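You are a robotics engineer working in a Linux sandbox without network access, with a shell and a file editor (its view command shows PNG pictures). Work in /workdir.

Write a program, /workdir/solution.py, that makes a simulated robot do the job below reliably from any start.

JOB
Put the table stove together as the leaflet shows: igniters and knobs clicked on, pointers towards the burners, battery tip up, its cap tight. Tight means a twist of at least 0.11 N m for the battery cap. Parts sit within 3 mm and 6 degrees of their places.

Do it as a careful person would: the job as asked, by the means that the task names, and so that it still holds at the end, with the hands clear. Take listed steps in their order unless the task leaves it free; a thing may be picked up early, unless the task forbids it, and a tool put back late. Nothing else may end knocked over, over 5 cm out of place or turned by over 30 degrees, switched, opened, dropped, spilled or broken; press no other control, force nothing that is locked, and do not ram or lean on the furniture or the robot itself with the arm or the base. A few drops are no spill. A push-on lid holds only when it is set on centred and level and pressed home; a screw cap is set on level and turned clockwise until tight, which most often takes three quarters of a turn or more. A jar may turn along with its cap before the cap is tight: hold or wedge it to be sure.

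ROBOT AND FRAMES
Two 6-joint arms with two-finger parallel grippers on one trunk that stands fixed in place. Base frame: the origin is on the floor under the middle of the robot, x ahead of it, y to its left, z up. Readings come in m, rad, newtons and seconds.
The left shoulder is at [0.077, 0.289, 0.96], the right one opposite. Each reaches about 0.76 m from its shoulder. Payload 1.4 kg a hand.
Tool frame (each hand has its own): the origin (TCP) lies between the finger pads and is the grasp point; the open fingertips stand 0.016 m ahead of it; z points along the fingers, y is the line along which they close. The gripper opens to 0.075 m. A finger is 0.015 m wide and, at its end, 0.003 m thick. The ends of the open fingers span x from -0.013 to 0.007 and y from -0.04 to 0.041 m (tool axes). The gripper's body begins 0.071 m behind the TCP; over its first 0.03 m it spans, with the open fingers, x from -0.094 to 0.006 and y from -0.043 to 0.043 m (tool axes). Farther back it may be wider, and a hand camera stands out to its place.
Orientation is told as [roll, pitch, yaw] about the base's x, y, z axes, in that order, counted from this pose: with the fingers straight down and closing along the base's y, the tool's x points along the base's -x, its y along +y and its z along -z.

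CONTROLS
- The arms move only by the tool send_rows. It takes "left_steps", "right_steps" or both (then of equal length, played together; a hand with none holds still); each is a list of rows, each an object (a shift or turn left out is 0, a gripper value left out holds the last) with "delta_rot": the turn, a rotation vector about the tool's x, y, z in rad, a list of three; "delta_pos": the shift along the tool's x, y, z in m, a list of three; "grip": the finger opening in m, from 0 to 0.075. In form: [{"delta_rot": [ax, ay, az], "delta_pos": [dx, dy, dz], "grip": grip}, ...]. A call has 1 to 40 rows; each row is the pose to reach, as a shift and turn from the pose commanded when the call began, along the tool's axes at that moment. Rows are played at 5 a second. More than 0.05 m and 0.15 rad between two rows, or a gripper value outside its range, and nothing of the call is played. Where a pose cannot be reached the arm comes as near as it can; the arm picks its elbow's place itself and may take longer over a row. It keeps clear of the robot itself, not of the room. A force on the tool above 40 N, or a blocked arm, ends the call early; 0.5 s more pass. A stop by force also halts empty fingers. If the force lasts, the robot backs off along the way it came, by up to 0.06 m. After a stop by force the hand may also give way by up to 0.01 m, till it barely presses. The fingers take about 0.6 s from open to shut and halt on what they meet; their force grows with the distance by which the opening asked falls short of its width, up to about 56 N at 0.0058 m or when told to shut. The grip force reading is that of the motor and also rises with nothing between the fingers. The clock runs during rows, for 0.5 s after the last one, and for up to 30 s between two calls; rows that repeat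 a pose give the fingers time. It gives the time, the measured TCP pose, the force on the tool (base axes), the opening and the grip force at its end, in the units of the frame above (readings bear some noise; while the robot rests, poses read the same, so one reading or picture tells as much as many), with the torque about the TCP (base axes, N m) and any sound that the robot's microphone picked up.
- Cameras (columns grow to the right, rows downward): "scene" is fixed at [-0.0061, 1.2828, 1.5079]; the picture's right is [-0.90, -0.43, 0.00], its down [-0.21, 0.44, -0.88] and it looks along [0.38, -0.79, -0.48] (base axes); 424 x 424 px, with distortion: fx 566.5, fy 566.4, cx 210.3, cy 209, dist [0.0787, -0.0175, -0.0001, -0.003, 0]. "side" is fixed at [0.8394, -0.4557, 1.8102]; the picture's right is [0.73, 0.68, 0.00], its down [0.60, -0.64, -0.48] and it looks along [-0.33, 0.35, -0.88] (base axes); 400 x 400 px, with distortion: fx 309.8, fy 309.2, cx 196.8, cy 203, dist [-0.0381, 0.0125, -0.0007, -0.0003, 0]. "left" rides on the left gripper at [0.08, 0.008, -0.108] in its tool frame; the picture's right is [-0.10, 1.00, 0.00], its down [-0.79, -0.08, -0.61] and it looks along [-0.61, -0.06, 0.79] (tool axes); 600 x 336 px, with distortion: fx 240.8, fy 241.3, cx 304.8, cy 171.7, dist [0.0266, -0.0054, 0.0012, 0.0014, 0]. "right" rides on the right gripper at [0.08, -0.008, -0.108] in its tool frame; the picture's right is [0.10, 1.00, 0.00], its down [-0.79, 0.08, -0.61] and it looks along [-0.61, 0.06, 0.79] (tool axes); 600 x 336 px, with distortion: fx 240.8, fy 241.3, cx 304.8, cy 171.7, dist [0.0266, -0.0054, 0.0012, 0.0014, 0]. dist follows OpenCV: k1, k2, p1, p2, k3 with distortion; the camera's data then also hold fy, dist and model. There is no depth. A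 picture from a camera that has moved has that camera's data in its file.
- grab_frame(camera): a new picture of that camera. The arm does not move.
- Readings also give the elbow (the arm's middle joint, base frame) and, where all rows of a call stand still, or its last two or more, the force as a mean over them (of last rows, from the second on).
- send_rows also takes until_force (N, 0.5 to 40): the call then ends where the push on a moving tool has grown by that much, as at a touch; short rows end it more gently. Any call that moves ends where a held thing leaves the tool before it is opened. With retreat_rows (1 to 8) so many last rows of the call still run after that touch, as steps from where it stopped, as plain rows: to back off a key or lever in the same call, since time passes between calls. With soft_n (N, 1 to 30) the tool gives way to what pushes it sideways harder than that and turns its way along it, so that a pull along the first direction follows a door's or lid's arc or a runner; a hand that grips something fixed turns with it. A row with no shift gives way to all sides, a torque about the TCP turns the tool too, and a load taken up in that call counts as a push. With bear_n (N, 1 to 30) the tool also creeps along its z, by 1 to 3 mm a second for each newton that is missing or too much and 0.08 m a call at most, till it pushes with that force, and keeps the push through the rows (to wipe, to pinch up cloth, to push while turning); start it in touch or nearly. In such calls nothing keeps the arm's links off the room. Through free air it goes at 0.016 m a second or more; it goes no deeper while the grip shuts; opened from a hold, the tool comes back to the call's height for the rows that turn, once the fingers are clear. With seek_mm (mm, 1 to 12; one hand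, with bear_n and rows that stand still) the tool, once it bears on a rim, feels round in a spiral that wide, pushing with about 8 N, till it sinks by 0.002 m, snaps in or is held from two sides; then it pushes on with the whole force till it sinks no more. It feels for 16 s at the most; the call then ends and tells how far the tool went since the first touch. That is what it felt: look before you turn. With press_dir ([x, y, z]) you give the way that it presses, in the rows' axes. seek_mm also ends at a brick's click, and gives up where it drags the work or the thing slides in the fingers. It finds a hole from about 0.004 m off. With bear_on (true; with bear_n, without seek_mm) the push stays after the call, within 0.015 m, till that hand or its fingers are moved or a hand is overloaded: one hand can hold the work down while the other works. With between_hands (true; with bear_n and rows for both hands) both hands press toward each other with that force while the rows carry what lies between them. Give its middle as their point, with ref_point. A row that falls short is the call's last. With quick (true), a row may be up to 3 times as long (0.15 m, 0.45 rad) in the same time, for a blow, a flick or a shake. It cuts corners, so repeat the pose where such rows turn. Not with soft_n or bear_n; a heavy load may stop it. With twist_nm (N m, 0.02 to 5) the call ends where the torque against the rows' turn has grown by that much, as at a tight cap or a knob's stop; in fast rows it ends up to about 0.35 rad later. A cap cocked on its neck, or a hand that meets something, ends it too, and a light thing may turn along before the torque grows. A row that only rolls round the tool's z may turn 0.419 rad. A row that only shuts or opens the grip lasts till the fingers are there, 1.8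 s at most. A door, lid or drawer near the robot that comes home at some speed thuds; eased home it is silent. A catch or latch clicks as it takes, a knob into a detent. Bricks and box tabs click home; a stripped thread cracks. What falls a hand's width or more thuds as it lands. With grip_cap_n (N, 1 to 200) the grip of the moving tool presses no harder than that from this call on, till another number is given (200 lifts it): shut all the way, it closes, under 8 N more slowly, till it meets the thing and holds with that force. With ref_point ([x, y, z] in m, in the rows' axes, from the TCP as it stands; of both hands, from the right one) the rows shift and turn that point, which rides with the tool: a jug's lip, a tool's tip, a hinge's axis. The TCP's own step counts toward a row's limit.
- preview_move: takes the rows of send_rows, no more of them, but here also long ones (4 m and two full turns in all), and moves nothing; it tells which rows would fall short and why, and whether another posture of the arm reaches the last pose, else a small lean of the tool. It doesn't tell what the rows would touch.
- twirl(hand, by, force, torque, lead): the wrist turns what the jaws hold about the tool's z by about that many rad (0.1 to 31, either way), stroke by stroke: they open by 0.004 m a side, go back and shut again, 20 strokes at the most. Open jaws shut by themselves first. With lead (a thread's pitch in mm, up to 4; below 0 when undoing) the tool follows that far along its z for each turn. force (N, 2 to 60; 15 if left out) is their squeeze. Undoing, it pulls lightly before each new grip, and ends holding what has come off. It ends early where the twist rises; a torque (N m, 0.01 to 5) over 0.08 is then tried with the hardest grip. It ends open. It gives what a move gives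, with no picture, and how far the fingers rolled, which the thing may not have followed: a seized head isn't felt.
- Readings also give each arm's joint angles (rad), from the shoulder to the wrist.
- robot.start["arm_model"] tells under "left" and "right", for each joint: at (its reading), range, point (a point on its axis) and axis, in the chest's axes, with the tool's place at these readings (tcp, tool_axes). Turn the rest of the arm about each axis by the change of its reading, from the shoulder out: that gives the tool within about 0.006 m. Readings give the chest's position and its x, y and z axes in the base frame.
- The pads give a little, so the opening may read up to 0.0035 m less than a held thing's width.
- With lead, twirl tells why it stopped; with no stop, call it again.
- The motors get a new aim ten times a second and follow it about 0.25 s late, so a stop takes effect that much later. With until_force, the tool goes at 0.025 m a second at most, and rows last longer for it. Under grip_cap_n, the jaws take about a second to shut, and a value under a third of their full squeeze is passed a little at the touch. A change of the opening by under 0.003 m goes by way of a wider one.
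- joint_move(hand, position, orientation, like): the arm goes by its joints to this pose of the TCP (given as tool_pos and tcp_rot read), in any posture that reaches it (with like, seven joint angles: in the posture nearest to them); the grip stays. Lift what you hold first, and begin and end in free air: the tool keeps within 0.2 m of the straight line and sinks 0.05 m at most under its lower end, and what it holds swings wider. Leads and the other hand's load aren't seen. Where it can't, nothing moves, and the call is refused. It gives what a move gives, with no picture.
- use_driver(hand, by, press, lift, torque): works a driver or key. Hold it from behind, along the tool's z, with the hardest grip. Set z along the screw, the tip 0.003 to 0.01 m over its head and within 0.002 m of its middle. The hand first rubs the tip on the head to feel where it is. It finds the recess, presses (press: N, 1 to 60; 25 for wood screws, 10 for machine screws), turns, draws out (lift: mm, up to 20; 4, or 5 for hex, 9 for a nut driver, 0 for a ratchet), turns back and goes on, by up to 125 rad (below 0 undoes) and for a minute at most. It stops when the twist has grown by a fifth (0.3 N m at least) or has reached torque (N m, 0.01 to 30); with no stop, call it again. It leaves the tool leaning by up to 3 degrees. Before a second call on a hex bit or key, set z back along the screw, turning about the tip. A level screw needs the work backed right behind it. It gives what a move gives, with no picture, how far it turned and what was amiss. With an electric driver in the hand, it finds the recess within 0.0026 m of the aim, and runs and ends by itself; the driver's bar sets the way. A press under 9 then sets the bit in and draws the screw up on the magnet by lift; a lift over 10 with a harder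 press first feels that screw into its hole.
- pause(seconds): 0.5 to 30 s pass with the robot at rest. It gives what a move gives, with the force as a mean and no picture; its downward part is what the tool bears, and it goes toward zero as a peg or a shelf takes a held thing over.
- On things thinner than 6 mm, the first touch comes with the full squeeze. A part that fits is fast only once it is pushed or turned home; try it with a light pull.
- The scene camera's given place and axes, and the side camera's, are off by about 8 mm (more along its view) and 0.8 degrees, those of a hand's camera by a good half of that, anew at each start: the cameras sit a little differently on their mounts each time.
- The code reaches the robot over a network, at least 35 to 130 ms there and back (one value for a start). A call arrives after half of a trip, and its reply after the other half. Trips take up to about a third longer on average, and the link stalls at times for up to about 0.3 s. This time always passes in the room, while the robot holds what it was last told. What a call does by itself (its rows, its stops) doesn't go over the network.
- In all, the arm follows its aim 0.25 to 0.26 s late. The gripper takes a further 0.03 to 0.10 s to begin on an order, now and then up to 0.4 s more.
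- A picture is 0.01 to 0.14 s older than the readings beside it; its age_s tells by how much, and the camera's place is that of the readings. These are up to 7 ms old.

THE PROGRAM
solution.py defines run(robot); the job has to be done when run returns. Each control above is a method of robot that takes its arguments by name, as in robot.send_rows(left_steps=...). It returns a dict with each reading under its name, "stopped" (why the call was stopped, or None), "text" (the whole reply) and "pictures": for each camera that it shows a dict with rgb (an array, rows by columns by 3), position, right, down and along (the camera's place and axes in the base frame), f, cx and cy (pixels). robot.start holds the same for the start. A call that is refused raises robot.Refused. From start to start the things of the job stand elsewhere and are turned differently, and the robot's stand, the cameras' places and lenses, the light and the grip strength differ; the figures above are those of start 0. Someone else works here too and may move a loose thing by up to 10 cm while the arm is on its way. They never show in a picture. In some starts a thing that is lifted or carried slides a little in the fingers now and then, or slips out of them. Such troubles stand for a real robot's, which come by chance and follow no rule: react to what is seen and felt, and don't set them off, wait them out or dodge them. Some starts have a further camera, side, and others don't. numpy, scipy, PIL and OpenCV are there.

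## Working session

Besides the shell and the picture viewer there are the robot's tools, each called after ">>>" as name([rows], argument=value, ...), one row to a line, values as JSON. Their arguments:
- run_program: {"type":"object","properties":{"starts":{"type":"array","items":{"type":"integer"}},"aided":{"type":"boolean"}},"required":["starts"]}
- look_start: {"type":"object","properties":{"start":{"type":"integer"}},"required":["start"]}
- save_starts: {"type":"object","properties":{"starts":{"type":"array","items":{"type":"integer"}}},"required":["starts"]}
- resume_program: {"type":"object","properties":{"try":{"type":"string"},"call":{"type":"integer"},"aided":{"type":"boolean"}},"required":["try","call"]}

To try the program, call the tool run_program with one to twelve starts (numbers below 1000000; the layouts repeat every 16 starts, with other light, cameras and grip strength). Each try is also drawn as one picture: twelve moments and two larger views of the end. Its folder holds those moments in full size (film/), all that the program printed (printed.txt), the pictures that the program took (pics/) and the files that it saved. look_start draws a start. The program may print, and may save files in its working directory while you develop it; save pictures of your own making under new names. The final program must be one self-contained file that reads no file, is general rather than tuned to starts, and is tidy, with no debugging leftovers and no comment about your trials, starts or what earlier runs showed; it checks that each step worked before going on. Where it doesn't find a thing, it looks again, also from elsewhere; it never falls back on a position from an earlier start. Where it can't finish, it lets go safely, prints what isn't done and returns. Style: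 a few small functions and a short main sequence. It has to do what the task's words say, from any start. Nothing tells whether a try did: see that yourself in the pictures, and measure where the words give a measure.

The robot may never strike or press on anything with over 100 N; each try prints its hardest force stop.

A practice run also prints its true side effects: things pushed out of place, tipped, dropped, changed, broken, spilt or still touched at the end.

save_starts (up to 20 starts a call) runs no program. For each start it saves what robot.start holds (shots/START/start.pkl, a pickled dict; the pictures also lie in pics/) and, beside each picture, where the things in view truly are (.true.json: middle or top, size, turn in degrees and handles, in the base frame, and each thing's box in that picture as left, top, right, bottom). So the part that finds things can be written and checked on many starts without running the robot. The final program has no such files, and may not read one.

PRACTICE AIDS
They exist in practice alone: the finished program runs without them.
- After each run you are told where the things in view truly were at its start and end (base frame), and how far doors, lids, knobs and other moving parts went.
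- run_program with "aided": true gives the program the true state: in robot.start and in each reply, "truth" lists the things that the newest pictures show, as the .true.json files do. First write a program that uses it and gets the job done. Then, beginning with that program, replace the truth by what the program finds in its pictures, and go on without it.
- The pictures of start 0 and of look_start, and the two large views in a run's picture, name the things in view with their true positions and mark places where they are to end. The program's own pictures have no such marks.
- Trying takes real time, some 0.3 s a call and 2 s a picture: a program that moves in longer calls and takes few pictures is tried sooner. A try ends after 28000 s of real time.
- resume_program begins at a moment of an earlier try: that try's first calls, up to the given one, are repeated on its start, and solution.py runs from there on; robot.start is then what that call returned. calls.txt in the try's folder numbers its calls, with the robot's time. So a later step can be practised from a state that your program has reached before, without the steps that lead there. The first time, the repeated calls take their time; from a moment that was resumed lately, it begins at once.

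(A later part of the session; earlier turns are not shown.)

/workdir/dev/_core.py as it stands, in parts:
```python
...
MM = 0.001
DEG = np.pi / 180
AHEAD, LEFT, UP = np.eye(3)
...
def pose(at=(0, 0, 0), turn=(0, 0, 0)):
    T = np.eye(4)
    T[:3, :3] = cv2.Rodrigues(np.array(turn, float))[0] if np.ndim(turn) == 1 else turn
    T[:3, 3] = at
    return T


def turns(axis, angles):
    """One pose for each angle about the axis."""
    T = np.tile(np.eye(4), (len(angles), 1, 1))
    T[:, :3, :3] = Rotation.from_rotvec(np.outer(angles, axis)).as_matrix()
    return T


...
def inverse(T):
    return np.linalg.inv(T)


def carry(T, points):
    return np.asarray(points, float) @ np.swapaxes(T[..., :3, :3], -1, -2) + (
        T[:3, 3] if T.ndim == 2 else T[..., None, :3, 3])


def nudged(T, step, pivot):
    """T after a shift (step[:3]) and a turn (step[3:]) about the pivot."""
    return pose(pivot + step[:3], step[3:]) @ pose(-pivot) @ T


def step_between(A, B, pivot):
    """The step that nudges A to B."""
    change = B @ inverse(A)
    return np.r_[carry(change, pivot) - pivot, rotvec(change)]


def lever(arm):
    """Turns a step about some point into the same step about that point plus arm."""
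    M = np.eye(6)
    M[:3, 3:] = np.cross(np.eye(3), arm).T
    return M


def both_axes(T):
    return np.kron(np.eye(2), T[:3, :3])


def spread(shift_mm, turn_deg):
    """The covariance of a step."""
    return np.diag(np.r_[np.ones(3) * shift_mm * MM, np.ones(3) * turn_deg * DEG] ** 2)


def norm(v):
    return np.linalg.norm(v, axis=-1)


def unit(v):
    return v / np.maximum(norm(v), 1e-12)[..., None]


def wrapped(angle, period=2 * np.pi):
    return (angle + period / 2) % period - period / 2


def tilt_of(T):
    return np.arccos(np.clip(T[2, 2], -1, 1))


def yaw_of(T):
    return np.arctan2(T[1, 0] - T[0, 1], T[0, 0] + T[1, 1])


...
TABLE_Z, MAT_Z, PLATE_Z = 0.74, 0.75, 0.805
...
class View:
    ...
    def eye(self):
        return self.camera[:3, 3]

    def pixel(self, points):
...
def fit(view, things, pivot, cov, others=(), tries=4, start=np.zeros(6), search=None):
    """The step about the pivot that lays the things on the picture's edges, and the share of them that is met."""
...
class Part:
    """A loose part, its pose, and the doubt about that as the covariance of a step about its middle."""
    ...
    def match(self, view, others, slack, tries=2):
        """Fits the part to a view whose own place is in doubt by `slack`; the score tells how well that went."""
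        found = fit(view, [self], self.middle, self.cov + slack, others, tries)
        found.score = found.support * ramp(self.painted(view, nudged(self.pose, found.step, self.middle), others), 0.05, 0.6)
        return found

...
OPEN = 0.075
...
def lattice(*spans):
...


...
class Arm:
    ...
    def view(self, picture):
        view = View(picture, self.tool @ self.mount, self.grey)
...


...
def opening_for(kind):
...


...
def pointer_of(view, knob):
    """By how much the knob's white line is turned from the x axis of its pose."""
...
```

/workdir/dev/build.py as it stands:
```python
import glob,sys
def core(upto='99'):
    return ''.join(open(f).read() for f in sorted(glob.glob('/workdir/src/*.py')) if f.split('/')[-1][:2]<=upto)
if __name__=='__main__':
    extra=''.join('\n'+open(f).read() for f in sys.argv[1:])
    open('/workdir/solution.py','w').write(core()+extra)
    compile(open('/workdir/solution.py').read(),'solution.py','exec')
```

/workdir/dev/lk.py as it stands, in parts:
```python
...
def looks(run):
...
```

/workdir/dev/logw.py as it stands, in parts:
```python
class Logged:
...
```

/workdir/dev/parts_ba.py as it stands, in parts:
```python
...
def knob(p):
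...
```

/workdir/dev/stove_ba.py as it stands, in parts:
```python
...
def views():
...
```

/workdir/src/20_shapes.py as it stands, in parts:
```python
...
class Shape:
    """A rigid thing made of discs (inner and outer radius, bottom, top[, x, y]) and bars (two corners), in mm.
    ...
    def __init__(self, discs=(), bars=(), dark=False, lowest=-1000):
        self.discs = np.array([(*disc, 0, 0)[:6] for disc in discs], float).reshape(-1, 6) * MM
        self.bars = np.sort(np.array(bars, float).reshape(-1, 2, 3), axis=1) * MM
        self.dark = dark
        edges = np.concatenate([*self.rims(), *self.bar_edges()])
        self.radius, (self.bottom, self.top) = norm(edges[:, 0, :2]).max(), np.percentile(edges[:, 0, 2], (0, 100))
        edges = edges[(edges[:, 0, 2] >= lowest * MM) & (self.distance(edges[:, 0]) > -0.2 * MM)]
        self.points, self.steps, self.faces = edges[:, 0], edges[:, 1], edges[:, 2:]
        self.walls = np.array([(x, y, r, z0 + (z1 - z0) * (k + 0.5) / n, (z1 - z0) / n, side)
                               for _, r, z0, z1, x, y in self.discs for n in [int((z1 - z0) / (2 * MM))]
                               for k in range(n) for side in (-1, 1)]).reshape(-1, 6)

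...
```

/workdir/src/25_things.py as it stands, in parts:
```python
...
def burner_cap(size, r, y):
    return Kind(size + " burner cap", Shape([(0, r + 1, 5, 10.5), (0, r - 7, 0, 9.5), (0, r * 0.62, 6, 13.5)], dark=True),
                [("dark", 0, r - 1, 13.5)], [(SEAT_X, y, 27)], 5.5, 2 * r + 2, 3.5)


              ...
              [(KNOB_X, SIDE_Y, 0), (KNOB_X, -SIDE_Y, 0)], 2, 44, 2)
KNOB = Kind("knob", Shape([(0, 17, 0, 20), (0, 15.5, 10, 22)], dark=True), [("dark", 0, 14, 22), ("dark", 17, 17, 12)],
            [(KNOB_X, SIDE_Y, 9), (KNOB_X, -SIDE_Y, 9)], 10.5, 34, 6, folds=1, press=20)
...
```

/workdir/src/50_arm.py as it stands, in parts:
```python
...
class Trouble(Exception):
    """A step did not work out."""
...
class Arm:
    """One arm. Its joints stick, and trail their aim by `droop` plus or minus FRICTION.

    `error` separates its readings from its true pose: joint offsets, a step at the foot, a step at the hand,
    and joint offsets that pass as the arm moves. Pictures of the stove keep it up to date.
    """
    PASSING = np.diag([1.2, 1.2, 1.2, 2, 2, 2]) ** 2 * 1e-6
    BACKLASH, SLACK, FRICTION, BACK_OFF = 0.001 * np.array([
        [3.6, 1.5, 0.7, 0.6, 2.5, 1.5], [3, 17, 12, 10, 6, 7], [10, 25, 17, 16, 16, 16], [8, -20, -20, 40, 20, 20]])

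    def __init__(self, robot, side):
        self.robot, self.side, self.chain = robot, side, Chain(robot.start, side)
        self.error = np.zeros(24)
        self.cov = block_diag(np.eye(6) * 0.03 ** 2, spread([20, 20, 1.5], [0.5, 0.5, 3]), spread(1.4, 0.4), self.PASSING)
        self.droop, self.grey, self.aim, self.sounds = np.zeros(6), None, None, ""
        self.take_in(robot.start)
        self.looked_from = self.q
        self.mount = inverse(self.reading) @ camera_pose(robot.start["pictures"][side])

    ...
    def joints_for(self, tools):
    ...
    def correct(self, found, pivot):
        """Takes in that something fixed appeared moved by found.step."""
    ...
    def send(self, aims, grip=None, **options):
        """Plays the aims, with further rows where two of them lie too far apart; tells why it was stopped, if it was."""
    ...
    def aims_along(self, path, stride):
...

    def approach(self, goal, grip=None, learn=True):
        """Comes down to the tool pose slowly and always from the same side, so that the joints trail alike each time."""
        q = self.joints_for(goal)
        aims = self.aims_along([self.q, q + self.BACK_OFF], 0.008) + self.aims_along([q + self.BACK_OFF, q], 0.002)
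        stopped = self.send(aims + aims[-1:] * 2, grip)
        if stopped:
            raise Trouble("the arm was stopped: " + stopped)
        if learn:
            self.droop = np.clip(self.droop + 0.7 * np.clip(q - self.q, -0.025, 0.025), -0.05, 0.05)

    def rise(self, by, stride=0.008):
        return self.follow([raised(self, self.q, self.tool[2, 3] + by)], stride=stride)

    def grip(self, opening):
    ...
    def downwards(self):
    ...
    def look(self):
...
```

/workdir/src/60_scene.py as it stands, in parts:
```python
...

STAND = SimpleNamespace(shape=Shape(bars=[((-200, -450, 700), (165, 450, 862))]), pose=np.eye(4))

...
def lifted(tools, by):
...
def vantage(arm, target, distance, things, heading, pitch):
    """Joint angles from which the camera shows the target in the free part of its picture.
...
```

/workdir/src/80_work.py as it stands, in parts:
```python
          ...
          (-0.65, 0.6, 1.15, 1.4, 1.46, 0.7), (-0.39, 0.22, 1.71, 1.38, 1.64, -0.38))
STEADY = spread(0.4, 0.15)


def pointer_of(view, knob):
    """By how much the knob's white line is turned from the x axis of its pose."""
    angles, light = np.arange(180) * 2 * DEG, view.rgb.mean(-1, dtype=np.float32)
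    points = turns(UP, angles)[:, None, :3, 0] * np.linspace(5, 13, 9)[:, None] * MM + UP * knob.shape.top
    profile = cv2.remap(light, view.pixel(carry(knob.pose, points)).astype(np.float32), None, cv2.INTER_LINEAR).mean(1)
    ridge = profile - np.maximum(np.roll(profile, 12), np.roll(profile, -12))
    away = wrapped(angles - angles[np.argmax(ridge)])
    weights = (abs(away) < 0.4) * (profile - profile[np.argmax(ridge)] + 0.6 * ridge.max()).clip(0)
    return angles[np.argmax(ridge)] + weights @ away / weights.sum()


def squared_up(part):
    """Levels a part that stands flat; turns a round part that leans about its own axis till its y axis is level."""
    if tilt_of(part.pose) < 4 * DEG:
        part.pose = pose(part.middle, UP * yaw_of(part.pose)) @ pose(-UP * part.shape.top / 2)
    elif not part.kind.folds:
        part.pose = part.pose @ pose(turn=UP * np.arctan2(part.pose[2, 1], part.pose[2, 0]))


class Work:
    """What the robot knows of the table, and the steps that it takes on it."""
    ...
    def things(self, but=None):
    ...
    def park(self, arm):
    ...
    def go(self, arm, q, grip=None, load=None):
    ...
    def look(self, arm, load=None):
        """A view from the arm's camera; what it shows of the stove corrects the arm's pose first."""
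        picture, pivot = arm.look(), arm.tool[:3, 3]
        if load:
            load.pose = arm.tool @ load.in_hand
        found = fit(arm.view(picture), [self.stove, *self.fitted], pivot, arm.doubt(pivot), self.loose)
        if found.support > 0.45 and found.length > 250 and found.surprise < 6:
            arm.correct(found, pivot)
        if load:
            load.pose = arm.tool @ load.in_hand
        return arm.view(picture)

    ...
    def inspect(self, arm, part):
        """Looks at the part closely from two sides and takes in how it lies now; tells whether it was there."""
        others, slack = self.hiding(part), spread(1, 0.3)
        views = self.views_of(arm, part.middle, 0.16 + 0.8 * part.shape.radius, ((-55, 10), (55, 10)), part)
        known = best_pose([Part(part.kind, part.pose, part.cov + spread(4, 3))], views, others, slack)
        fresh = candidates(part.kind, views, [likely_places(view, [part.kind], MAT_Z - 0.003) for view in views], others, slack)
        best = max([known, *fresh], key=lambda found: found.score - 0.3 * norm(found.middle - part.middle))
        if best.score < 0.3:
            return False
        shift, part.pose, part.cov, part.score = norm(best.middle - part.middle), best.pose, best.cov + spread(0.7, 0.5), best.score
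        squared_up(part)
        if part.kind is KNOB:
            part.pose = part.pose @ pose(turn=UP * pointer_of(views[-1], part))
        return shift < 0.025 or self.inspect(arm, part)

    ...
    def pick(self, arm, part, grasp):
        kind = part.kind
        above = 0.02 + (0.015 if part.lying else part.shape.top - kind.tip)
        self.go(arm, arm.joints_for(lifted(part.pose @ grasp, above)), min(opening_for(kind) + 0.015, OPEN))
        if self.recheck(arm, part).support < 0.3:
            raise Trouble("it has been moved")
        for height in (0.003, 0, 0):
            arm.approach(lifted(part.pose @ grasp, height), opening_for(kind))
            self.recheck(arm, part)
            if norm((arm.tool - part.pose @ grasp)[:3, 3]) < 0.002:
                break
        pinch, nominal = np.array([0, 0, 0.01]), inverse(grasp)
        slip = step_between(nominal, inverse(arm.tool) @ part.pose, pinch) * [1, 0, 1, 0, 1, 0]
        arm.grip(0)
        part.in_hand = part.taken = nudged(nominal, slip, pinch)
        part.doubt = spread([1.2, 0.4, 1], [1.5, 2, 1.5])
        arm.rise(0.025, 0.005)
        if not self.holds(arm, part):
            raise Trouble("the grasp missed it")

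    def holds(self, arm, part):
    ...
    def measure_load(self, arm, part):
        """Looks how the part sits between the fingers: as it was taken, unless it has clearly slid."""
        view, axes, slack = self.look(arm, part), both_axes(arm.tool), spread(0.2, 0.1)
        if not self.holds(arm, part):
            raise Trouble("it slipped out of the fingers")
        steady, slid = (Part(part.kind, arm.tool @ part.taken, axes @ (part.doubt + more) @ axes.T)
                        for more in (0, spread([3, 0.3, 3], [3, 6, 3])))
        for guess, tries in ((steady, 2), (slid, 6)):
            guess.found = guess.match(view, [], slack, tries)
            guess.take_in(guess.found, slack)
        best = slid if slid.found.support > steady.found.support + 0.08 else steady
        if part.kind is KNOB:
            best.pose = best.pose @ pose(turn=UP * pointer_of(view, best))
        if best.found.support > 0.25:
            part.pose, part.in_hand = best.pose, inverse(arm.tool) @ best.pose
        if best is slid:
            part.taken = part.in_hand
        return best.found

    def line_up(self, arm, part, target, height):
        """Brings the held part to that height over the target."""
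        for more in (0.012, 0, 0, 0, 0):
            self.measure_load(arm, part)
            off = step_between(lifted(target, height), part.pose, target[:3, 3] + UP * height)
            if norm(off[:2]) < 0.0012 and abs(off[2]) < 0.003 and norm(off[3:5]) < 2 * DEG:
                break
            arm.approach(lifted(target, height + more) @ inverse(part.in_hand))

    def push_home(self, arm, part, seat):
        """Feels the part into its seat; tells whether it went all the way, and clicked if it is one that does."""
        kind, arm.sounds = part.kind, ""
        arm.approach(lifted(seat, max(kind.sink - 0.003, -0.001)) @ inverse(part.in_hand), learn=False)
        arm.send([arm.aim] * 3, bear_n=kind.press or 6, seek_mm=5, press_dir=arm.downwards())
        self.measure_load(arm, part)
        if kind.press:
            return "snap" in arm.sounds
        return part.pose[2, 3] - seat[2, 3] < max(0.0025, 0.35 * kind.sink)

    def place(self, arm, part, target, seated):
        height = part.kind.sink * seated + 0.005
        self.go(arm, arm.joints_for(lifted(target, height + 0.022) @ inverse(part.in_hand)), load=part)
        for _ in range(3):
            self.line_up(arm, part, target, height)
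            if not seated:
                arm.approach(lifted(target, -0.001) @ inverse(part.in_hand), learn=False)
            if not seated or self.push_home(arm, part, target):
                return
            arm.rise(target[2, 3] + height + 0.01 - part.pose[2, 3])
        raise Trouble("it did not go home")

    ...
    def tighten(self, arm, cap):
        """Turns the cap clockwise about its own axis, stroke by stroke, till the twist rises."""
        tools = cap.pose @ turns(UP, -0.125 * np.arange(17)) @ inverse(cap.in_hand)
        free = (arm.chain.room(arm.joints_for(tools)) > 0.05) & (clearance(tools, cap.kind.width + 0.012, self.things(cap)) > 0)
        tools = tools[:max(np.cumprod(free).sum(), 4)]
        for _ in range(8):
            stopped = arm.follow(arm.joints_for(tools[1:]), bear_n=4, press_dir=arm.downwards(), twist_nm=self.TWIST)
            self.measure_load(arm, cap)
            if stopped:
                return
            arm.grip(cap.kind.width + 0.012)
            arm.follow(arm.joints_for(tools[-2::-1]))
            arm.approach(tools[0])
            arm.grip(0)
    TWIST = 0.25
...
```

```bash
cd /workdir && python - <<'E'
s=open('src/25_things.py').read()
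s=s.replace('Shape([(0, r + 1, 5, 10.5), (0, r - 7, 0, 9.5), (0, r * 0.62, 6, 13.5)], dark=True)','Shape([(0, r + 0.8, 4.8, 10.5), (0, r - 7, 0, 9), (0, r * 0.64, 6, 13.5)], dark=True, lowest=4)')
s=s.replace('Shape([(0, 17, 0, 20), (0, 15.5, 10, 22)], dark=True)','Shape([(0, 17, 0, 15), (0, 15.7, 14, 22)], dark=True)')
open('src/25_things.py','w').write(s)
E
sed -i 's/        self.walls = np.array(\[(x, y, r, z0 + (z1 - z0) \* (k + 0.5) \/ n, (z1 - z0) \/ n, side)/        self.walls = np.array([(x, y, r, z0 + (z1 - z0) * (k + 0.5) \/ n, (z1 - z0) \/ n, side)/' src/20_shapes.py
cat > dev/t5.py <<'E'
from shp import *
def pointer2(view, T, r0=4, r1=14.6,wd=1.3):
    light = view.rgb.mean(-1, dtype=np.float32)
    def mean(points, frames): 
        return cv2.remap(light, view.pixel(carry(frames, points)).astype(np.float32), None, cv2.INTER_CUBIC)
    line, sides = lattice((r0+0.8, r1-0.8, 9), (-0.6, 0.6, 2), (22, 22, 1)), lattice((r0+0.8, r1-2.3, 9), (-2.6, 2.6, 2), (22, 22, 1))
    before=lattice((r0-2.5,r0-1.2,3),(-0.6,0.6,2),(22,22,1))
    ray=(view.eye-T[:3,3]); side=unit(np.cross(ray,T[:3,2]))
    best=[]; ang=np.arange(360)*DEG
    for dz,dy in itertools.product(np.linspace(-2,2,11),(-0.4,0,0.4)):
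        F=pose((T[:3,2]*dz+side*dy)*MM)@T@turns(UP,ang)
        a=mean(line,F); s=a.mean(1)-0.7*mean(sides,F).mean(1)-0.3*mean(before,F).mean(1)-0.3*a.std(1)
        best.append(s*(1-0.01*dz*dz-0.1*dy*dy))
    best=np.array(best); s=best.max(0); i=s.argmax(); away=wrapped(ang-ang[i]); w=(s-0.85*s[i]).clip(0)*(abs(away)<0.5)
    return ang[i]+w@away/w.sum(), s[i], best[:,i].argmax()
A=looks('011_start79')
for k in (120,122,124,126,128,132,134,136,140,143,145,147,149,151,153,155,159,161,163,165,169,172):
    if k not in A or not A[k].things: print(k); continue
    v=A[k].view; kn=[T for a,T in A[k].things if a=='knob']; c=carry(v.tool,[0,0,0.02]); T=min(kn,key=lambda T:norm(T[:3,3]-(c if k not in(120,122,145,147) else np.array([0.306,0.03,0.75]) if k<130 else np.array([0.652,0.267,0.74]))))
    f=fit(v,[Th(KNOB.shape,T)],T[:3,3],spread(3,1) if A[k].tag is None else spread(1,1),tries=3); T=nudged(T,f.step,T[:3,3]); old=pointer_of(v,Th(KNOB.shape,T)); new,s,i=pointer2(v,T)
    print(k,A[k].tag,'%.2f'%f.support,'old %.1f new %.1f'%(wrapped(yaw_of(T)+old)/DEG,wrapped(yaw_of(T)+new)/DEG),'s %.0f dz %.1f'%(s,(i//3-5)*0.4),'tilt %.1f'%(tilt_of(T)/DEG),'elev %.0f'%np.degrees(np.arcsin(unit(v.eye-T[:3,3])[2])))
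E
python dev/t5.py
```

```text
120 None 0.81 old -151.4 new -151.4 s 103 dz -0.8 tilt 0.1 elev 59
122 None 0.89 old -151.6 new -155.5 s 85 dz 2.0 tilt 0.1 elev 56
124 recheck 0.77 old -151.9 new -152.4 s 76 dz -0.8 tilt 0.6 elev 60
126 recheck 0.70 old -152.7 new -152.7 s 64 dz -0.8 tilt 0.6 elev 54
128 recheck 0.64 old -152.6 new -152.8 s 67 dz -0.4 tilt 0.8 elev 53
132 load 0.58 old -2.5 new -2.3 s 45 dz -0.4 tilt 0.5 elev 54
134 load 0.48 old 0.4 new 0.7 s 46 dz -0.4 tilt 0.2 elev 54
136 load 0.34 old 1.1 new 1.1 s 50 dz -0.4 tilt 0.4 elev 54
140 load 0.82 old 0.8 new 1.3 s 51 dz -0.8 tilt 2.0 elev 55
143 None 0.66 old 0.3 new 1.0 s 84 dz -1.2 tilt 2.0 elev 62
145 None 0.62 old -1.2 new -0.6 s 75 dz -0.4 tilt 0.1 elev 46
147 None 0.63 old 5.9 new 5.8 s 83 dz 0.0 tilt 0.1 elev 47
149 recheck 0.53 old -0.5 new 2.7 s 76 dz 0.4 tilt 0.9 elev 39
151 recheck 0.53 old -1.5 new 3.1 s 49 dz 0.4 tilt 1.2 elev 33
153 recheck 0.51 old -2.8 new 4.0 s 46 dz 0.8 tilt 1.9 elev 30
155 recheck 0.48 old -3.7 new 2.8 s 44 dz 0.8 tilt 2.2 elev 29
159 load 0.65 old -16.7 new -12.2 s 37 dz 0.4 tilt 5.1 elev 33
161 load 0.88 old -0.6 new 4.7 s 37 dz 0.8 tilt 0.4 elev 28
163 load 0.54 old 2.2 new 6.7 s 43 dz 0.4 tilt 0.8 elev 28
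165 load 0.74 old 0.6 new 6.5 s 37 dz 0.8 tilt 0.3 elev 28
169 load 0.75 old 1.5 new 7.1 s 49 dz 0.8 tilt 0.4 elev 28
172 None 0.74 old 4.1 new 6.6 s 53 dz 0.4 tilt 0.4 elev 38
```

```bash
cd /workdir && cat > dev/t5.py <<'E'
from shp import *
def pointer2(view, T):
    light = view.rgb.mean(-1, dtype=np.float32)
    def seen(frames, *spans):
        return cv2.remap(light, view.pixel(carry(frames, lattice(*spans, (22, 22, 1)))).astype(np.float32), None, cv2.INTER_CUBIC)
    frames = np.vstack([T @ pose(UP * up * MM) @ turns(UP, np.arange(120) * 3 * DEG) for up in np.linspace(-1.6, 1.6, 9)])
    line = seen(frames, (4.8, 13.8, 9), (-0.5, 0.5, 2))
    around = np.hstack([seen(frames, (4.8, 12.3, 6), (-2.8, 2.8, 2)), seen(frames, (1.5, 2.8, 3), (-0.5, 0.5, 2))])
    best = frames[np.argmax(line.mean(1) - 0.3 * line.std(1) - around.mean(1))]
    for it in range(2):
        along, across = np.linspace(5.5, 13, 8), np.linspace(-3, 3, 25)
        patch = seen(best[None], (5.5, 13, 8), (-3, 3, 25)).reshape(25, 8)
        weights = (patch - (0.6 * np.percentile(patch, 20) + 0.4 * patch.max(0))).clip(0)
        mid = across @ weights / weights.sum(0)
        out=[np.polyfit(np.r_[0, along], np.r_[0, mid], 1, w=np.r_[w, np.ones(8)])[0] for w in (0.001,0.25,0.5,100)]
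        res=wrapped(yaw_of(best)+np.array(out))/DEG
        best=best@pose(turn=UP*out[3])
    return res,np.polyfit(along,mid,1)[1]
A=looks('011_start79')
for k in (120,122,124,126,128,132,134,136,140,143,145,147,149,151,153,155,159,161,163,165,169,172):
    v=A[k].view; kn=[T for a,T in A[k].things if a=='knob']; c=carry(v.tool,[0,0,0.02]); T=min(kn,key=lambda T:norm(T[:3,3]-(c if k not in(120,122,145,147) else np.array([0.306,0.03,0.75]) if k<130 else np.array([0.652,0.267,0.74]))))
    f=fit(v,[Th(KNOB.shape,T)],T[:3,3],spread(3,0.5) if A[k].tag!='load' else spread(1,1),tries=3); T=nudged(T,f.step,T[:3,3]); new,b=pointer2(v,T)
    print(k,A[k].tag,'%.2f'%f.support,new,'icpt %.1f'%b,'tilt %.1f'%(tilt_of(T)/DEG),'elev %.0f'%np.degrees(np.arcsin(unit(v.eye-T[:3,3])[2])))
print([yaw_of(T)/DEG for a,T in A[172].things if a=='stove'])
E
python dev/t5.py
```

```text
120 None 0.81 [-154.94 -154.43 -153.39 -150.13] icpt 0.8 tilt 0.0 elev 59
122 None 0.89 [-155.27 -155.27 -155.25 -155.21] icpt 0.0 tilt 0.0 elev 56
124 recheck 0.80 [-156.   -155.5  -154.49 -151.3 ] icpt 0.8 tilt 0.6 elev 60
126 recheck 0.72 [-154.92 -154.59 -153.92 -151.81] icpt 0.5 tilt 0.6 elev 54
128 recheck 0.66 [-155.25 -154.92 -154.23 -152.06] icpt 0.6 tilt 0.8 elev 53
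132 load 0.58 [-3.09 -2.96 -2.72 -1.94] icpt 0.2 tilt 0.5 elev 54
134 load 0.48 [0.42 0.47 0.59 0.94] icpt 0.1 tilt 0.2 elev 54
136 load 0.34 [0.79 0.87 1.04 1.59] icpt 0.1 tilt 0.4 elev 54
140 load 0.82 [0.92 1.   1.18 1.72] icpt 0.1 tilt 2.0 elev 55
143 None 0.66 [-0.23 -0.05  0.33  1.51] icpt 0.3 tilt 2.0 elev 62
145 None 0.63 [ 3.97  3.29  1.9  -2.45] icpt -1.1 tilt 0.0 elev 46
147 None 0.63 [5.11 5.19 5.37 5.91] icpt 0.1 tilt 0.0 elev 47
149 recheck 0.54 [6.29 5.76 4.69 1.32] icpt -0.9 tilt 0.8 elev 39
151 recheck 0.53 [7.45 6.74 5.3  0.79] icpt -1.2 tilt 1.2 elev 33
153 recheck 0.52 [7.52 7.01 5.98 2.74] icpt -0.8 tilt 1.8 elev 30
155 recheck 0.49 [5.83 5.32 4.28 1.03] icpt -0.8 tilt 2.1 elev 29
159 load 0.65 [-11.06 -11.38 -12.02 -14.02] icpt -0.5 tilt 5.1 elev 33
161 load 0.88 [8.23 7.64 6.45 2.69] icpt -1.0 tilt 0.4 elev 28
163 load 0.54 [9.81 9.31 8.31 5.16] icpt -0.8 tilt 0.8 elev 28
165 load 0.74 [11.91 11.1   9.44  4.23] icpt -1.3 tilt 0.3 elev 28
169 load 0.75 [6.68 6.67 6.64 6.54] icpt -0.0 tilt 0.4 elev 28
172 None 0.74 [10.11  9.51  8.27  4.4 ] icpt -1.0 tilt 0.4 elev 38
[np.float64(-0.009902056214876605)]
```

```bash
cd /workdir && python - <<'E'
s=open('src/80_work.py').read()
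a=s.index('def pointer_of'); b=s.index('def squared_up')
s=s[:a]+'''def pointer_of(view, knob):
    """By how much the knob's white line is turned from the x axis of its pose."""
    def seen(frames, along, across):
        points = carry(knob.pose @ frames, lattice(along, across, (22, 22, 1)))
        return cv2.remap(view.rgb.mean(-1, dtype=np.float32), view.pixel(points).astype(np.float32), None, cv2.INTER_CUBIC)

    frames = np.vstack([lifted(turns(UP, np.arange(120) * 3 * DEG), up * MM) for up in np.linspace(-1.6, 1.6, 9)])
    line = seen(frames, (4.8, 13.8, 9), (-0.5, 0.5, 2))
    around = np.hstack([seen(frames, (4.8, 12.3, 6), (-2.8, 2.8, 2)), seen(frames, (1.5, 2.8, 3), (-0.5, 0.5, 2))])
    best, along, across = frames[np.argmax(line.mean(1) - 0.3 * line.std(1) - around.mean(1))], (5.5, 13, 8), (-3, 3, 25)
    patch = seen(best[None], along, across).reshape(25, 8)
    weights = (patch - 0.6 * np.percentile(patch, 20) - 0.4 * patch.max(0)).clip(1e-6)
    middles = np.linspace(*across) @ weights / weights.sum(0)
    return wrapped(yaw_of(best) + np.polyfit(np.r_[0, np.linspace(*along)], np.r_[0, middles], 1, w=np.r_[0.2, np.ones(8)])[0])


'''+s[b:]
a=s.index('        found = fit(arm.view(picture), [self.stove, *self.fitted], pivot'); b=s.index('            arm.correct(found, pivot)\n        if load')
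s=s[:a]+'''        match = functools.partial(fit, arm.view(picture), [self.stove, *self.fitted], pivot, others=self.loose)
        found = match(arm.doubt(pivot))
        if found.length > 700 and (found.support < 0.6 or found.surprise > 4):
            wide = match(arm.doubt(pivot) + spread(8, 2), tries=12)
            if wide.support > max(found.support + 0.08, 0.55):
                arm.cov += 0.3 * arm.UNKNOWN
                found = match(arm.doubt(pivot), tries=0, start=wide.step)
        arm.sure = found.support > 0.45 and found.length > 250 and found.surprise < 6
        if arm.sure:
'''+s[b:]
s=s.replace('''            part.pose = part.pose @ pose(turn=UP * pointer_of(views[-1], part))''','''            part.pose = part.pose @ pose(turn=UP * np.angle(sum(np.exp(1j * pointer_of(view, part)) for view in views)))''')
s=s.replace('''        part.doubt = spread([1.2, 0.4, 1], [1.5, 2, 1.5])
''','')
s=s.replace('''        view, axes, slack = self.look(arm, part), both_axes(arm.tool), spread(0.2, 0.1)
        if not self.holds(arm, part):
            raise Trouble("it slipped out of the fingers")
        steady, slid = (Part(part.kind, arm.tool @ part.taken, axes @ (part.doubt + more) @ axes.T)
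                        for more in (0, spread([3, 0.3, 3], [3, 6, 3])))
''','''        view, slack = self.look(arm, part), spread(0.2, 0.1)
        if not self.holds(arm, part):
            raise Trouble("it slipped out of the fingers")
        swing = lever(part.middle - carry(arm.tool, PINCH)) @ both_axes(arm.tool)
        steady, slid = (Part(part.kind, arm.tool @ part.taken, swing @ doubt @ swing.T)
                        for doubt in (spread([1.2, 0.4, 1], [1.5, 2, 2.5]), spread([3.2, 0.5, 3.2], [3.5, 6, 4])))
''')
s=s.replace('''            best.pose = best.pose @ pose(turn=UP * pointer_of(view, best))
        if best.found.support > 0.25:
            part.pose, part.in_hand = best.pose, inverse(arm.tool) @ best.pose
''','''            turned, known = pointer_of(view, best), yaw_of(inverse(best.pose) @ part.pose)
            best.pose = best.pose @ pose(turn=UP * (turned if abs(turned - known) > 6 * DEG else (turned + known) / 2))
        if best.found.support > 0.25:
            part.pose, part.in_hand = best.pose, inverse(arm.tool) @ best.pose
''')
s=s.replace('''        pinch, nominal = np.array([0, 0, 0.01]), inverse(grasp)
        slip = step_between(nominal, inverse(arm.tool) @ part.pose, pinch) * [1, 0, 1, 0, 1, 0]
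        arm.grip(0)
        part.in_hand = part.taken = nudged(nominal, slip, pinch)
''','''        slip = step_between(inverse(grasp), inverse(arm.tool) @ part.pose, PINCH) * [1, 0, 1, 0, 1, 0]
        arm.grip(0)
        part.in_hand = part.taken = nudged(inverse(grasp), slip, PINCH)
''')
s=s.replace('''        for height in (0.003, 0, 0):
            arm.approach(lifted(part.pose @ grasp, height), opening_for(kind))
''','''        for height in (0.003, 0, 0):
            arm.settle(lifted(part.pose @ grasp, height), 0.001 + height, opening_for(kind))
''')
s=s.replace('''            if norm(off[:2]) < 0.0012 and abs(off[2]) < 0.003 and norm(off[3:5]) < 2 * DEG:
                break
            arm.approach(lifted(target, height + more) @ inverse(part.in_hand))
''','''            if norm(off[:2]) < 0.0015 and abs(off[2]) < 0.003 and norm(off[3:5]) < 2 * DEG and abs(off[5]) < 1.5 * DEG:
                break
            arm.settle(lifted(target, height + more) @ inverse(part.in_hand), 0.001 + more / 4)
''')
a=s.index('        kind, arm.sounds = part.kind, ""'); b=s.index('    def place(')
s=s[:a]+'''        kind, arm.sounds = part.kind, ""
        arm.approach(lifted(seat, max(kind.sink - 0.003, -0.001)) @ inverse(part.in_hand))
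        for feeling in ({}, {"seek_mm": 5})[kind.press > 0:]:
            arm.send([arm.aim] * (5 + int(kind.sink / 0.003)), bear_n=kind.press or 6, press_dir=arm.downwards(), **feeling)
            self.measure_load(arm, part)
            if "snap" in arm.sounds if kind.press else part.pose[2, 3] - seat[2, 3] < max(0.0035, 0.4 * kind.sink):
                return True
        return False

'''+s[b:]
s=s.replace("arm.approach(lifted(target, -0.001) @ inverse(part.in_hand), learn=False)","arm.approach(lifted(target, -0.001) @ inverse(part.in_hand))")
s=s.replace("STEADY = spread(0.4, 0.15)","STEADY, PINCH = spread(0.4, 0.15), np.array([0, 0, 0.01])")
s=s.replace("            arm.approach(tools[0])\n","            arm.settle(tools[0], 0.001)\n")
open('src/80_work.py','w').write(s)

s=open('src/50_arm.py').read()
s=s.replace('''    PASSING = np.diag([1.2, 1.2, 1.2, 2, 2, 2]) ** 2 * 1e-6
''','''    PASSING = np.diag([1.2, 1.2, 1.2, 2, 2, 2]) ** 2 * 1e-6
    UNKNOWN = block_diag(np.eye(6) * 0.03 ** 2, spread([20, 20, 1.5], [0.5, 0.5, 3]), spread(1.4, 0.4), PASSING)
''')
s=s.replace('''        self.error = np.zeros(24)
        self.cov = block_diag(np.eye(6) * 0.03 ** 2, spread([20, 20, 1.5], [0.5, 0.5, 3]), spread(1.4, 0.4), self.PASSING)
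''','''        self.error, self.cov, self.sure = np.zeros(24), self.UNKNOWN.copy(), False
''')
a=s.index('    def approach('); b=s.index('    def rise(')
s=s[:a]+'''    def approach(self, goal, grip=None):
        """Comes down to the tool pose slowly and always from the same side, so that the joints trail alike each time."""
        q = self.joints_for(goal)
        aims = self.aims_along([self.q, q + self.BACK_OFF], 0.008) + self.aims_along([q + self.BACK_OFF, q], 0.002)
        stopped = self.send(aims + aims[-1:] * 2, grip)
        if stopped:
            raise Trouble("the arm was stopped: " + stopped)

    def settle(self, goal, within, grip=None):
        """Approaches the tool pose until the arm gets that near to it, learning from each miss."""
        for _ in range(4):
            self.approach(goal, grip)
            missed = self.joints_for(goal) - self.q
            self.droop = np.clip(self.droop + 0.7 * np.clip(missed, -0.035, 0.035), -0.07, 0.07)
            if norm((self.tool - goal)[:3, 3] * [1, 1, 0.5]) < within * 1.2:
                return

'''+s[b:]
open('src/50_arm.py','w').write(s)
s=open('src/60_scene.py').read()
s=s.replace("((-200, -450, 700), (165, 450, 862))","((-200, -450, 700), (183, 450, 878))")
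open('src/60_scene.py','w').write(s)
E
cat > dev/x1.py <<'E'
def _ts(w):
    arm=w.arms[1]; w.park(w.arms[0])
    for rep in range(3):
      for x in (0.52,0.44):
        w.go(arm, vantage(arm, np.array([x, 0, PLATE_Z + 0.011]), 0.3, w.things(), 0, -15), OPEN)
        if rep==1: arm.robot.pause(seconds=0.5)
        if rep==2: arm.send([arm.aim])
        arm.look(); arm.look(); arm.robot.pause(seconds=1); arm.look()
    w.stove=SimpleNamespace(pose=np.eye(4))
Work.take_stock=_ts
E
cat > dev/cfg.json <<'E'
{"127":{"only":[],"patch":"exec(open('/workdir/dev/x1.py').read(),globals())"},
"95":{"only":[16,17]},"111":{"only":[17],"patch":"Work.TWIST=0.12"},"47":{"only":[16,17],"patch":"Work.TWIST=0.5"},"79":{"only":[12,13,14,15]}}
E
python dev/build.py dev/logw.py dev/run_dev.py && python -c "import solution"
```

```text
(no output)
```

>>> run_program(starts=[127,95,111,47,79])

```text
start 127: the program ran to its end; ended at 30 s after 37 calls; force stops 0; side effects: none; picture: runs/012_start127/film.png
truly, at the start (base frame, m): table stove body middle [0.474, -0.07, 0.788], turned -90.0 degrees; large spill ring middle [0.553, 0.22, 0.756], turned -90.0 degrees; large burner base middle [0.428, 0.18, 0.761], turned -90.0 degrees; large flame ring middle [0.39, 0.26, 0.756], turned -63.0 degrees; large burner cap middle [0.319, 0.362, 0.757], turned 129.0 degrees; large pan support middle [0.536, 0.413, 0.778], turned 157.0 degrees; knob collar middle [0.289, 0.145, 0.754], turned 38.0 degrees; small spill ring middle [0.53, -0.333, 0.756], turned 92.0 degrees; small burner base middle [0.421, -0.512, 0.761], turned 111.0 degrees; small flame ring middle [0.403, -0.437, 0.756], turned 136.0 degrees; small burner cap middle [0.311, -0.548, 0.757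], turned -154.0 degrees; small pan support middle [0.538, -0.515, 0.778], turned -90.0 degrees; knob collar middle [0.4, -0.325, 0.754], turned 76.0 degrees; battery middle [0.318, -0.276, 0.775], turned 60.0 degrees; igniter middle [0.328, -0.147, 0.762], turned -56.0 degrees; control knob middle [0.651, 0.273, 0.751], turned -85.0 degrees
truly, at the end (base frame, m): table stove body middle [0.474, -0.07, 0.788], turned -90.0 degrees; large spill ring middle [0.553, 0.22, 0.756], turned -90.0 degrees; large burner base middle [0.428, 0.18, 0.761], turned -90.0 degrees; large flame ring middle [0.39, 0.26, 0.756], turned -63.0 degrees; large burner cap middle [0.319, 0.362, 0.757], turned 129.0 degrees; large pan support middle [0.536, 0.413, 0.778], turned 157.0 degrees; knob collar middle [0.289, 0.145, 0.754], turned 38.0 degrees; small spill ring middle [0.53, -0.333, 0.756], turned 92.0 degrees; small burner base middle [0.421, -0.512, 0.761], turned 111.0 degrees; small flame ring middle [0.403, -0.437, 0.756], turned 136.0 degrees; small burner cap middle [0.311, -0.548, 0.757], turned -154.0 degrees; small pan support middle [0.538, -0.515, 0.778], turned -90.0 degrees; knob collar middle [0.4, -0.325, 0.754], turned 76.0 degrees; battery middle [0.318, -0.276, 0.775], turned 60.0 degrees; igniter middle [0.328, -0.147, 0.762], turned -56.0 degrees; control knob middle [0.651, 0.273, 0.751], turned -85.0 degrees

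start 95: the program ran to its end; ended at 330 s after 167 calls; force stops 0; side effects: none; picture: runs/012_start95/film.png
truly, at the start (base frame, m): table stove body middle [0.474, -0.07, 0.788], turned -90.0 degrees; large spill ring middle [0.553, 0.22, 0.756], turned -90.0 degrees; large burner base middle [0.428, 0.18, 0.761], turned -90.0 degrees; large flame ring middle [0.39, 0.26, 0.756], turned -63.0 degrees; large burner cap middle [0.319, 0.362, 0.757], turned 129.0 degrees; large pan support middle [0.536, 0.413, 0.778], turned 157.0 degrees; knob collar middle [0.289, 0.145, 0.754], turned 38.0 degrees; small spill ring middle [0.53, -0.333, 0.756], turned 92.0 degrees; small burner base middle [0.421, -0.512, 0.761], turned 111.0 degrees; small flame ring middle [0.403, -0.437, 0.756], turned 136.0 degrees; small burner cap middle [0.311, -0.548, 0.757], turned -154.0 degrees; small pan support middle [0.538, -0.515, 0.778], turned -90.0 degrees; knob collar middle [0.4, -0.325, 0.754], turned 76.0 degrees; battery middle [0.318, -0.276, 0.775], turned 60.0 degrees; igniter middle [0.328, -0.147, 0.762], turned -56.0 degrees; control knob middle [0.651, 0.273, 0.751], turned -85.0 degrees
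truly, at the end (base frame, m): table stove body middle [0.474, -0.07, 0.788], turned -90.0 degrees; large spill ring middle [0.553, 0.22, 0.756], turned -90.0 degrees; large burner base middle [0.428, 0.18, 0.761], turned -90.0 degrees; large flame ring middle [0.39, 0.26, 0.756], turned -63.0 degrees; large burner cap middle [0.319, 0.362, 0.757], turned 129.0 degrees; large pan support middle [0.536, 0.413, 0.778], turned 157.0 degrees; knob collar middle [0.289, 0.145, 0.754], turned 38.0 degrees; small spill ring middle [0.53, -0.333, 0.756], turned 92.0 degrees; small burner base middle [0.421, -0.512, 0.761], turned 111.0 degrees; small flame ring middle [0.403, -0.437, 0.756], turned 136.0 degrees; small burner cap middle [0.311, -0.548, 0.757], turned -154.0 degrees; small pan support middle [0.538, -0.515, 0.778], turned -90.0 degrees; knob collar middle [0.4, -0.325, 0.754], turned 76.0 degrees; battery middle [0.387, -0.07, 0.797], turned 54.0 degrees; igniter middle [0.328, -0.147, 0.762], turned -56.0 degrees; control knob middle [0.651, 0.273, 0.751], turned -85.0 degrees

start 111: the program ran to its end; ended at 291 s after 141 calls; force stops 0; side effects: none; picture: runs/012_start111/film.png
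truly, at the start (base frame, m): table stove body middle [0.474, -0.07, 0.788], turned -90.0 degrees; large spill ring middle [0.553, 0.22, 0.756], turned -90.0 degrees; large burner base middle [0.428, 0.18, 0.761], turned -90.0 degrees; large flame ring middle [0.39, 0.26, 0.756], turned -63.0 degrees; large burner cap middle [0.319, 0.362, 0.757], turned 129.0 degrees; large pan support middle [0.536, 0.413, 0.778], turned 157.0 degrees; knob collar middle [0.289, 0.145, 0.754], turned 38.0 degrees; small spill ring middle [0.53, -0.333, 0.756], turned 92.0 degrees; small burner base middle [0.421, -0.512, 0.761], turned 111.0 degrees; small flame ring middle [0.403, -0.437, 0.756], turned 136.0 degrees; small burner cap middle [0.311, -0.548, 0.757], turned -154.0 degrees; small pan support middle [0.538, -0.515, 0.778], turned -90.0 degrees; knob collar middle [0.4, -0.325, 0.754], turned 76.0 degrees; battery middle [0.318, -0.276, 0.775], turned 60.0 degrees; igniter middle [0.328, -0.147, 0.762], turned -56.0 degrees; control knob middle [0.651, 0.273, 0.751], turned -85.0 degrees
truly, at the end (base frame, m): table stove body middle [0.474, -0.07, 0.788], turned -90.0 degrees; large spill ring middle [0.553, 0.22, 0.756], turned -90.0 degrees; large burner base middle [0.428, 0.18, 0.761], turned -90.0 degrees; large flame ring middle [0.39, 0.26, 0.756], turned -63.0 degrees; large burner cap middle [0.319, 0.362, 0.757], turned 129.0 degrees; large pan support middle [0.536, 0.413, 0.778], turned 157.0 degrees; knob collar middle [0.289, 0.145, 0.754], turned 38.0 degrees; small spill ring middle [0.53, -0.333, 0.756], turned 92.0 degrees; small burner base middle [0.421, -0.512, 0.761], turned 111.0 degrees; small flame ring middle [0.403, -0.437, 0.756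], turned 136.0 degrees; small burner cap middle [0.311, -0.548, 0.757], turned -154.0 degrees; small pan support middle [0.538, -0.515, 0.778], turned -90.0 degrees; knob collar middle [0.4, -0.325, 0.754], turned 76.0 degrees; battery middle [0.318, -0.276, 0.775], turned 60.0 degrees; igniter middle [0.328, -0.147, 0.762], turned -56.0 degrees; control knob middle [0.651, 0.273, 0.751], turned -85.0 degrees

start 47: the program ran to its end; ended at 374 s after 184 calls; force stops 0; side effects: none; picture: runs/012_start47/film.png
truly, at the start (base frame, m): table stove body middle [0.474, -0.07, 0.788], turned -90.0 degrees; large spill ring middle [0.553, 0.22, 0.756], turned -90.0 degrees; large burner base middle [0.428, 0.18, 0.761], turned -90.0 degrees; large flame ring middle [0.39, 0.26, 0.756], turned -63.0 degrees; large burner cap middle [0.319, 0.362, 0.757], turned 129.0 degrees; large pan support middle [0.536, 0.413, 0.778], turned 157.0 degrees; knob collar middle [0.289, 0.145, 0.754], turned 38.0 degrees; small spill ring middle [0.53, -0.333, 0.756], turned 92.0 degrees; small burner base middle [0.421, -0.512, 0.761], turned 111.0 degrees; small flame ring middle [0.403, -0.437, 0.756], turned 136.0 degrees; small burner cap middle [0.311, -0.548, 0.757], turned -154.0 degrees; small pan support middle [0.538, -0.515, 0.778], turned -90.0 degrees; knob collar middle [0.4, -0.325, 0.754], turned 76.0 degrees; battery middle [0.318, -0.276, 0.775], turned 60.0 degrees; igniter middle [0.328, -0.147, 0.762], turned -56.0 degrees; control knob middle [0.651, 0.273, 0.751], turned -85.0 degrees
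truly, at the end (base frame, m): table stove body middle [0.474, -0.07, 0.788], turned -90.0 degrees; large spill ring middle [0.553, 0.22, 0.756], turned -90.0 degrees; large burner base middle [0.428, 0.18, 0.761], turned -90.0 degrees; large flame ring middle [0.39, 0.26, 0.756], turned -63.0 degrees; large burner cap middle [0.319, 0.362, 0.757], turned 129.0 degrees; large pan support middle [0.536, 0.413, 0.778], turned 157.0 degrees; knob collar middle [0.289, 0.145, 0.754], turned 38.0 degrees; small spill ring middle [0.53, -0.333, 0.756], turned 92.0 degrees; small burner base middle [0.421, -0.512, 0.761], turned 111.0 degrees; small flame ring middle [0.403, -0.437, 0.756], turned 136.0 degrees; small burner cap middle [0.311, -0.548, 0.757], turned -154.0 degrees; small pan support middle [0.538, -0.515, 0.778], turned -90.0 degrees; knob collar middle [0.4, -0.325, 0.754], turned 76.0 degrees; battery middle [0.387, -0.07, 0.797], turned 58.0 degrees; control knob middle [0.651, 0.273, 0.751], turned -85.0 degrees; igniter middle [0.246, -0.097, 0.752], turned -90.0 degrees

start 79: the program ran to its end; ended at 343 s after 172 calls; force stops 0; side effects: none; picture: runs/012_start79/film.png
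truly, at the start (base frame, m): table stove body middle [0.474, -0.07, 0.788], turned -90.0 degrees; large spill ring middle [0.553, 0.22, 0.756], turned -90.0 degrees; large burner base middle [0.428, 0.18, 0.761], turned -90.0 degrees; large flame ring middle [0.39, 0.26, 0.756], turned -63.0 degrees; large burner cap middle [0.319, 0.362, 0.757], turned 129.0 degrees; large pan support middle [0.536, 0.413, 0.778], turned 157.0 degrees; knob collar middle [0.289, 0.145, 0.754], turned 38.0 degrees; small spill ring middle [0.53, -0.333, 0.756], turned 92.0 degrees; small burner base middle [0.421, -0.512, 0.761], turned 111.0 degrees; small flame ring middle [0.403, -0.437, 0.756], turned 136.0 degrees; small burner cap middle [0.311, -0.548, 0.757], turned -154.0 degrees; small pan support middle [0.538, -0.515, 0.778], turned -90.0 degrees; knob collar middle [0.4, -0.325, 0.754], turned 76.0 degrees; battery middle [0.318, -0.276, 0.775], turned 60.0 degrees; igniter middle [0.328, -0.147, 0.762], turned -56.0 degrees; control knob middle [0.651, 0.273, 0.751], turned -85.0 degrees
truly, at the end (base frame, m): table stove body middle [0.474, -0.07, 0.788], turned -90.0 degrees; large spill ring middle [0.553, 0.22, 0.756], turned -90.0 degrees; large burner base middle [0.428, 0.18, 0.761], turned -90.0 degrees; large flame ring middle [0.39, 0.26, 0.756], turned -63.0 degrees; large burner cap middle [0.319, 0.362, 0.757], turned 129.0 degrees; large pan support middle [0.536, 0.413, 0.778], turned 157.0 degrees; knob collar middle [0.387, 0.024, 0.809], turned 54.0 degrees; small spill ring middle [0.53, -0.333, 0.756], turned 92.0 degrees; small burner base middle [0.421, -0.512, 0.761], turned 111.0 degrees; small flame ring middle [0.403, -0.437, 0.756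], turned 136.0 degrees; small burner cap middle [0.311, -0.548, 0.757], turned -154.0 degrees; small pan support middle [0.538, -0.515, 0.778], turned -90.0 degrees; knob collar middle [0.387, -0.165, 0.809], turned 105.0 degrees; battery middle [0.318, -0.276, 0.775], turned 60.0 degrees; igniter middle [0.329, -0.148, 0.762], turned -56.0 degrees; control knob middle [0.387, -0.165, 0.825], turned -90.0 degrees
```

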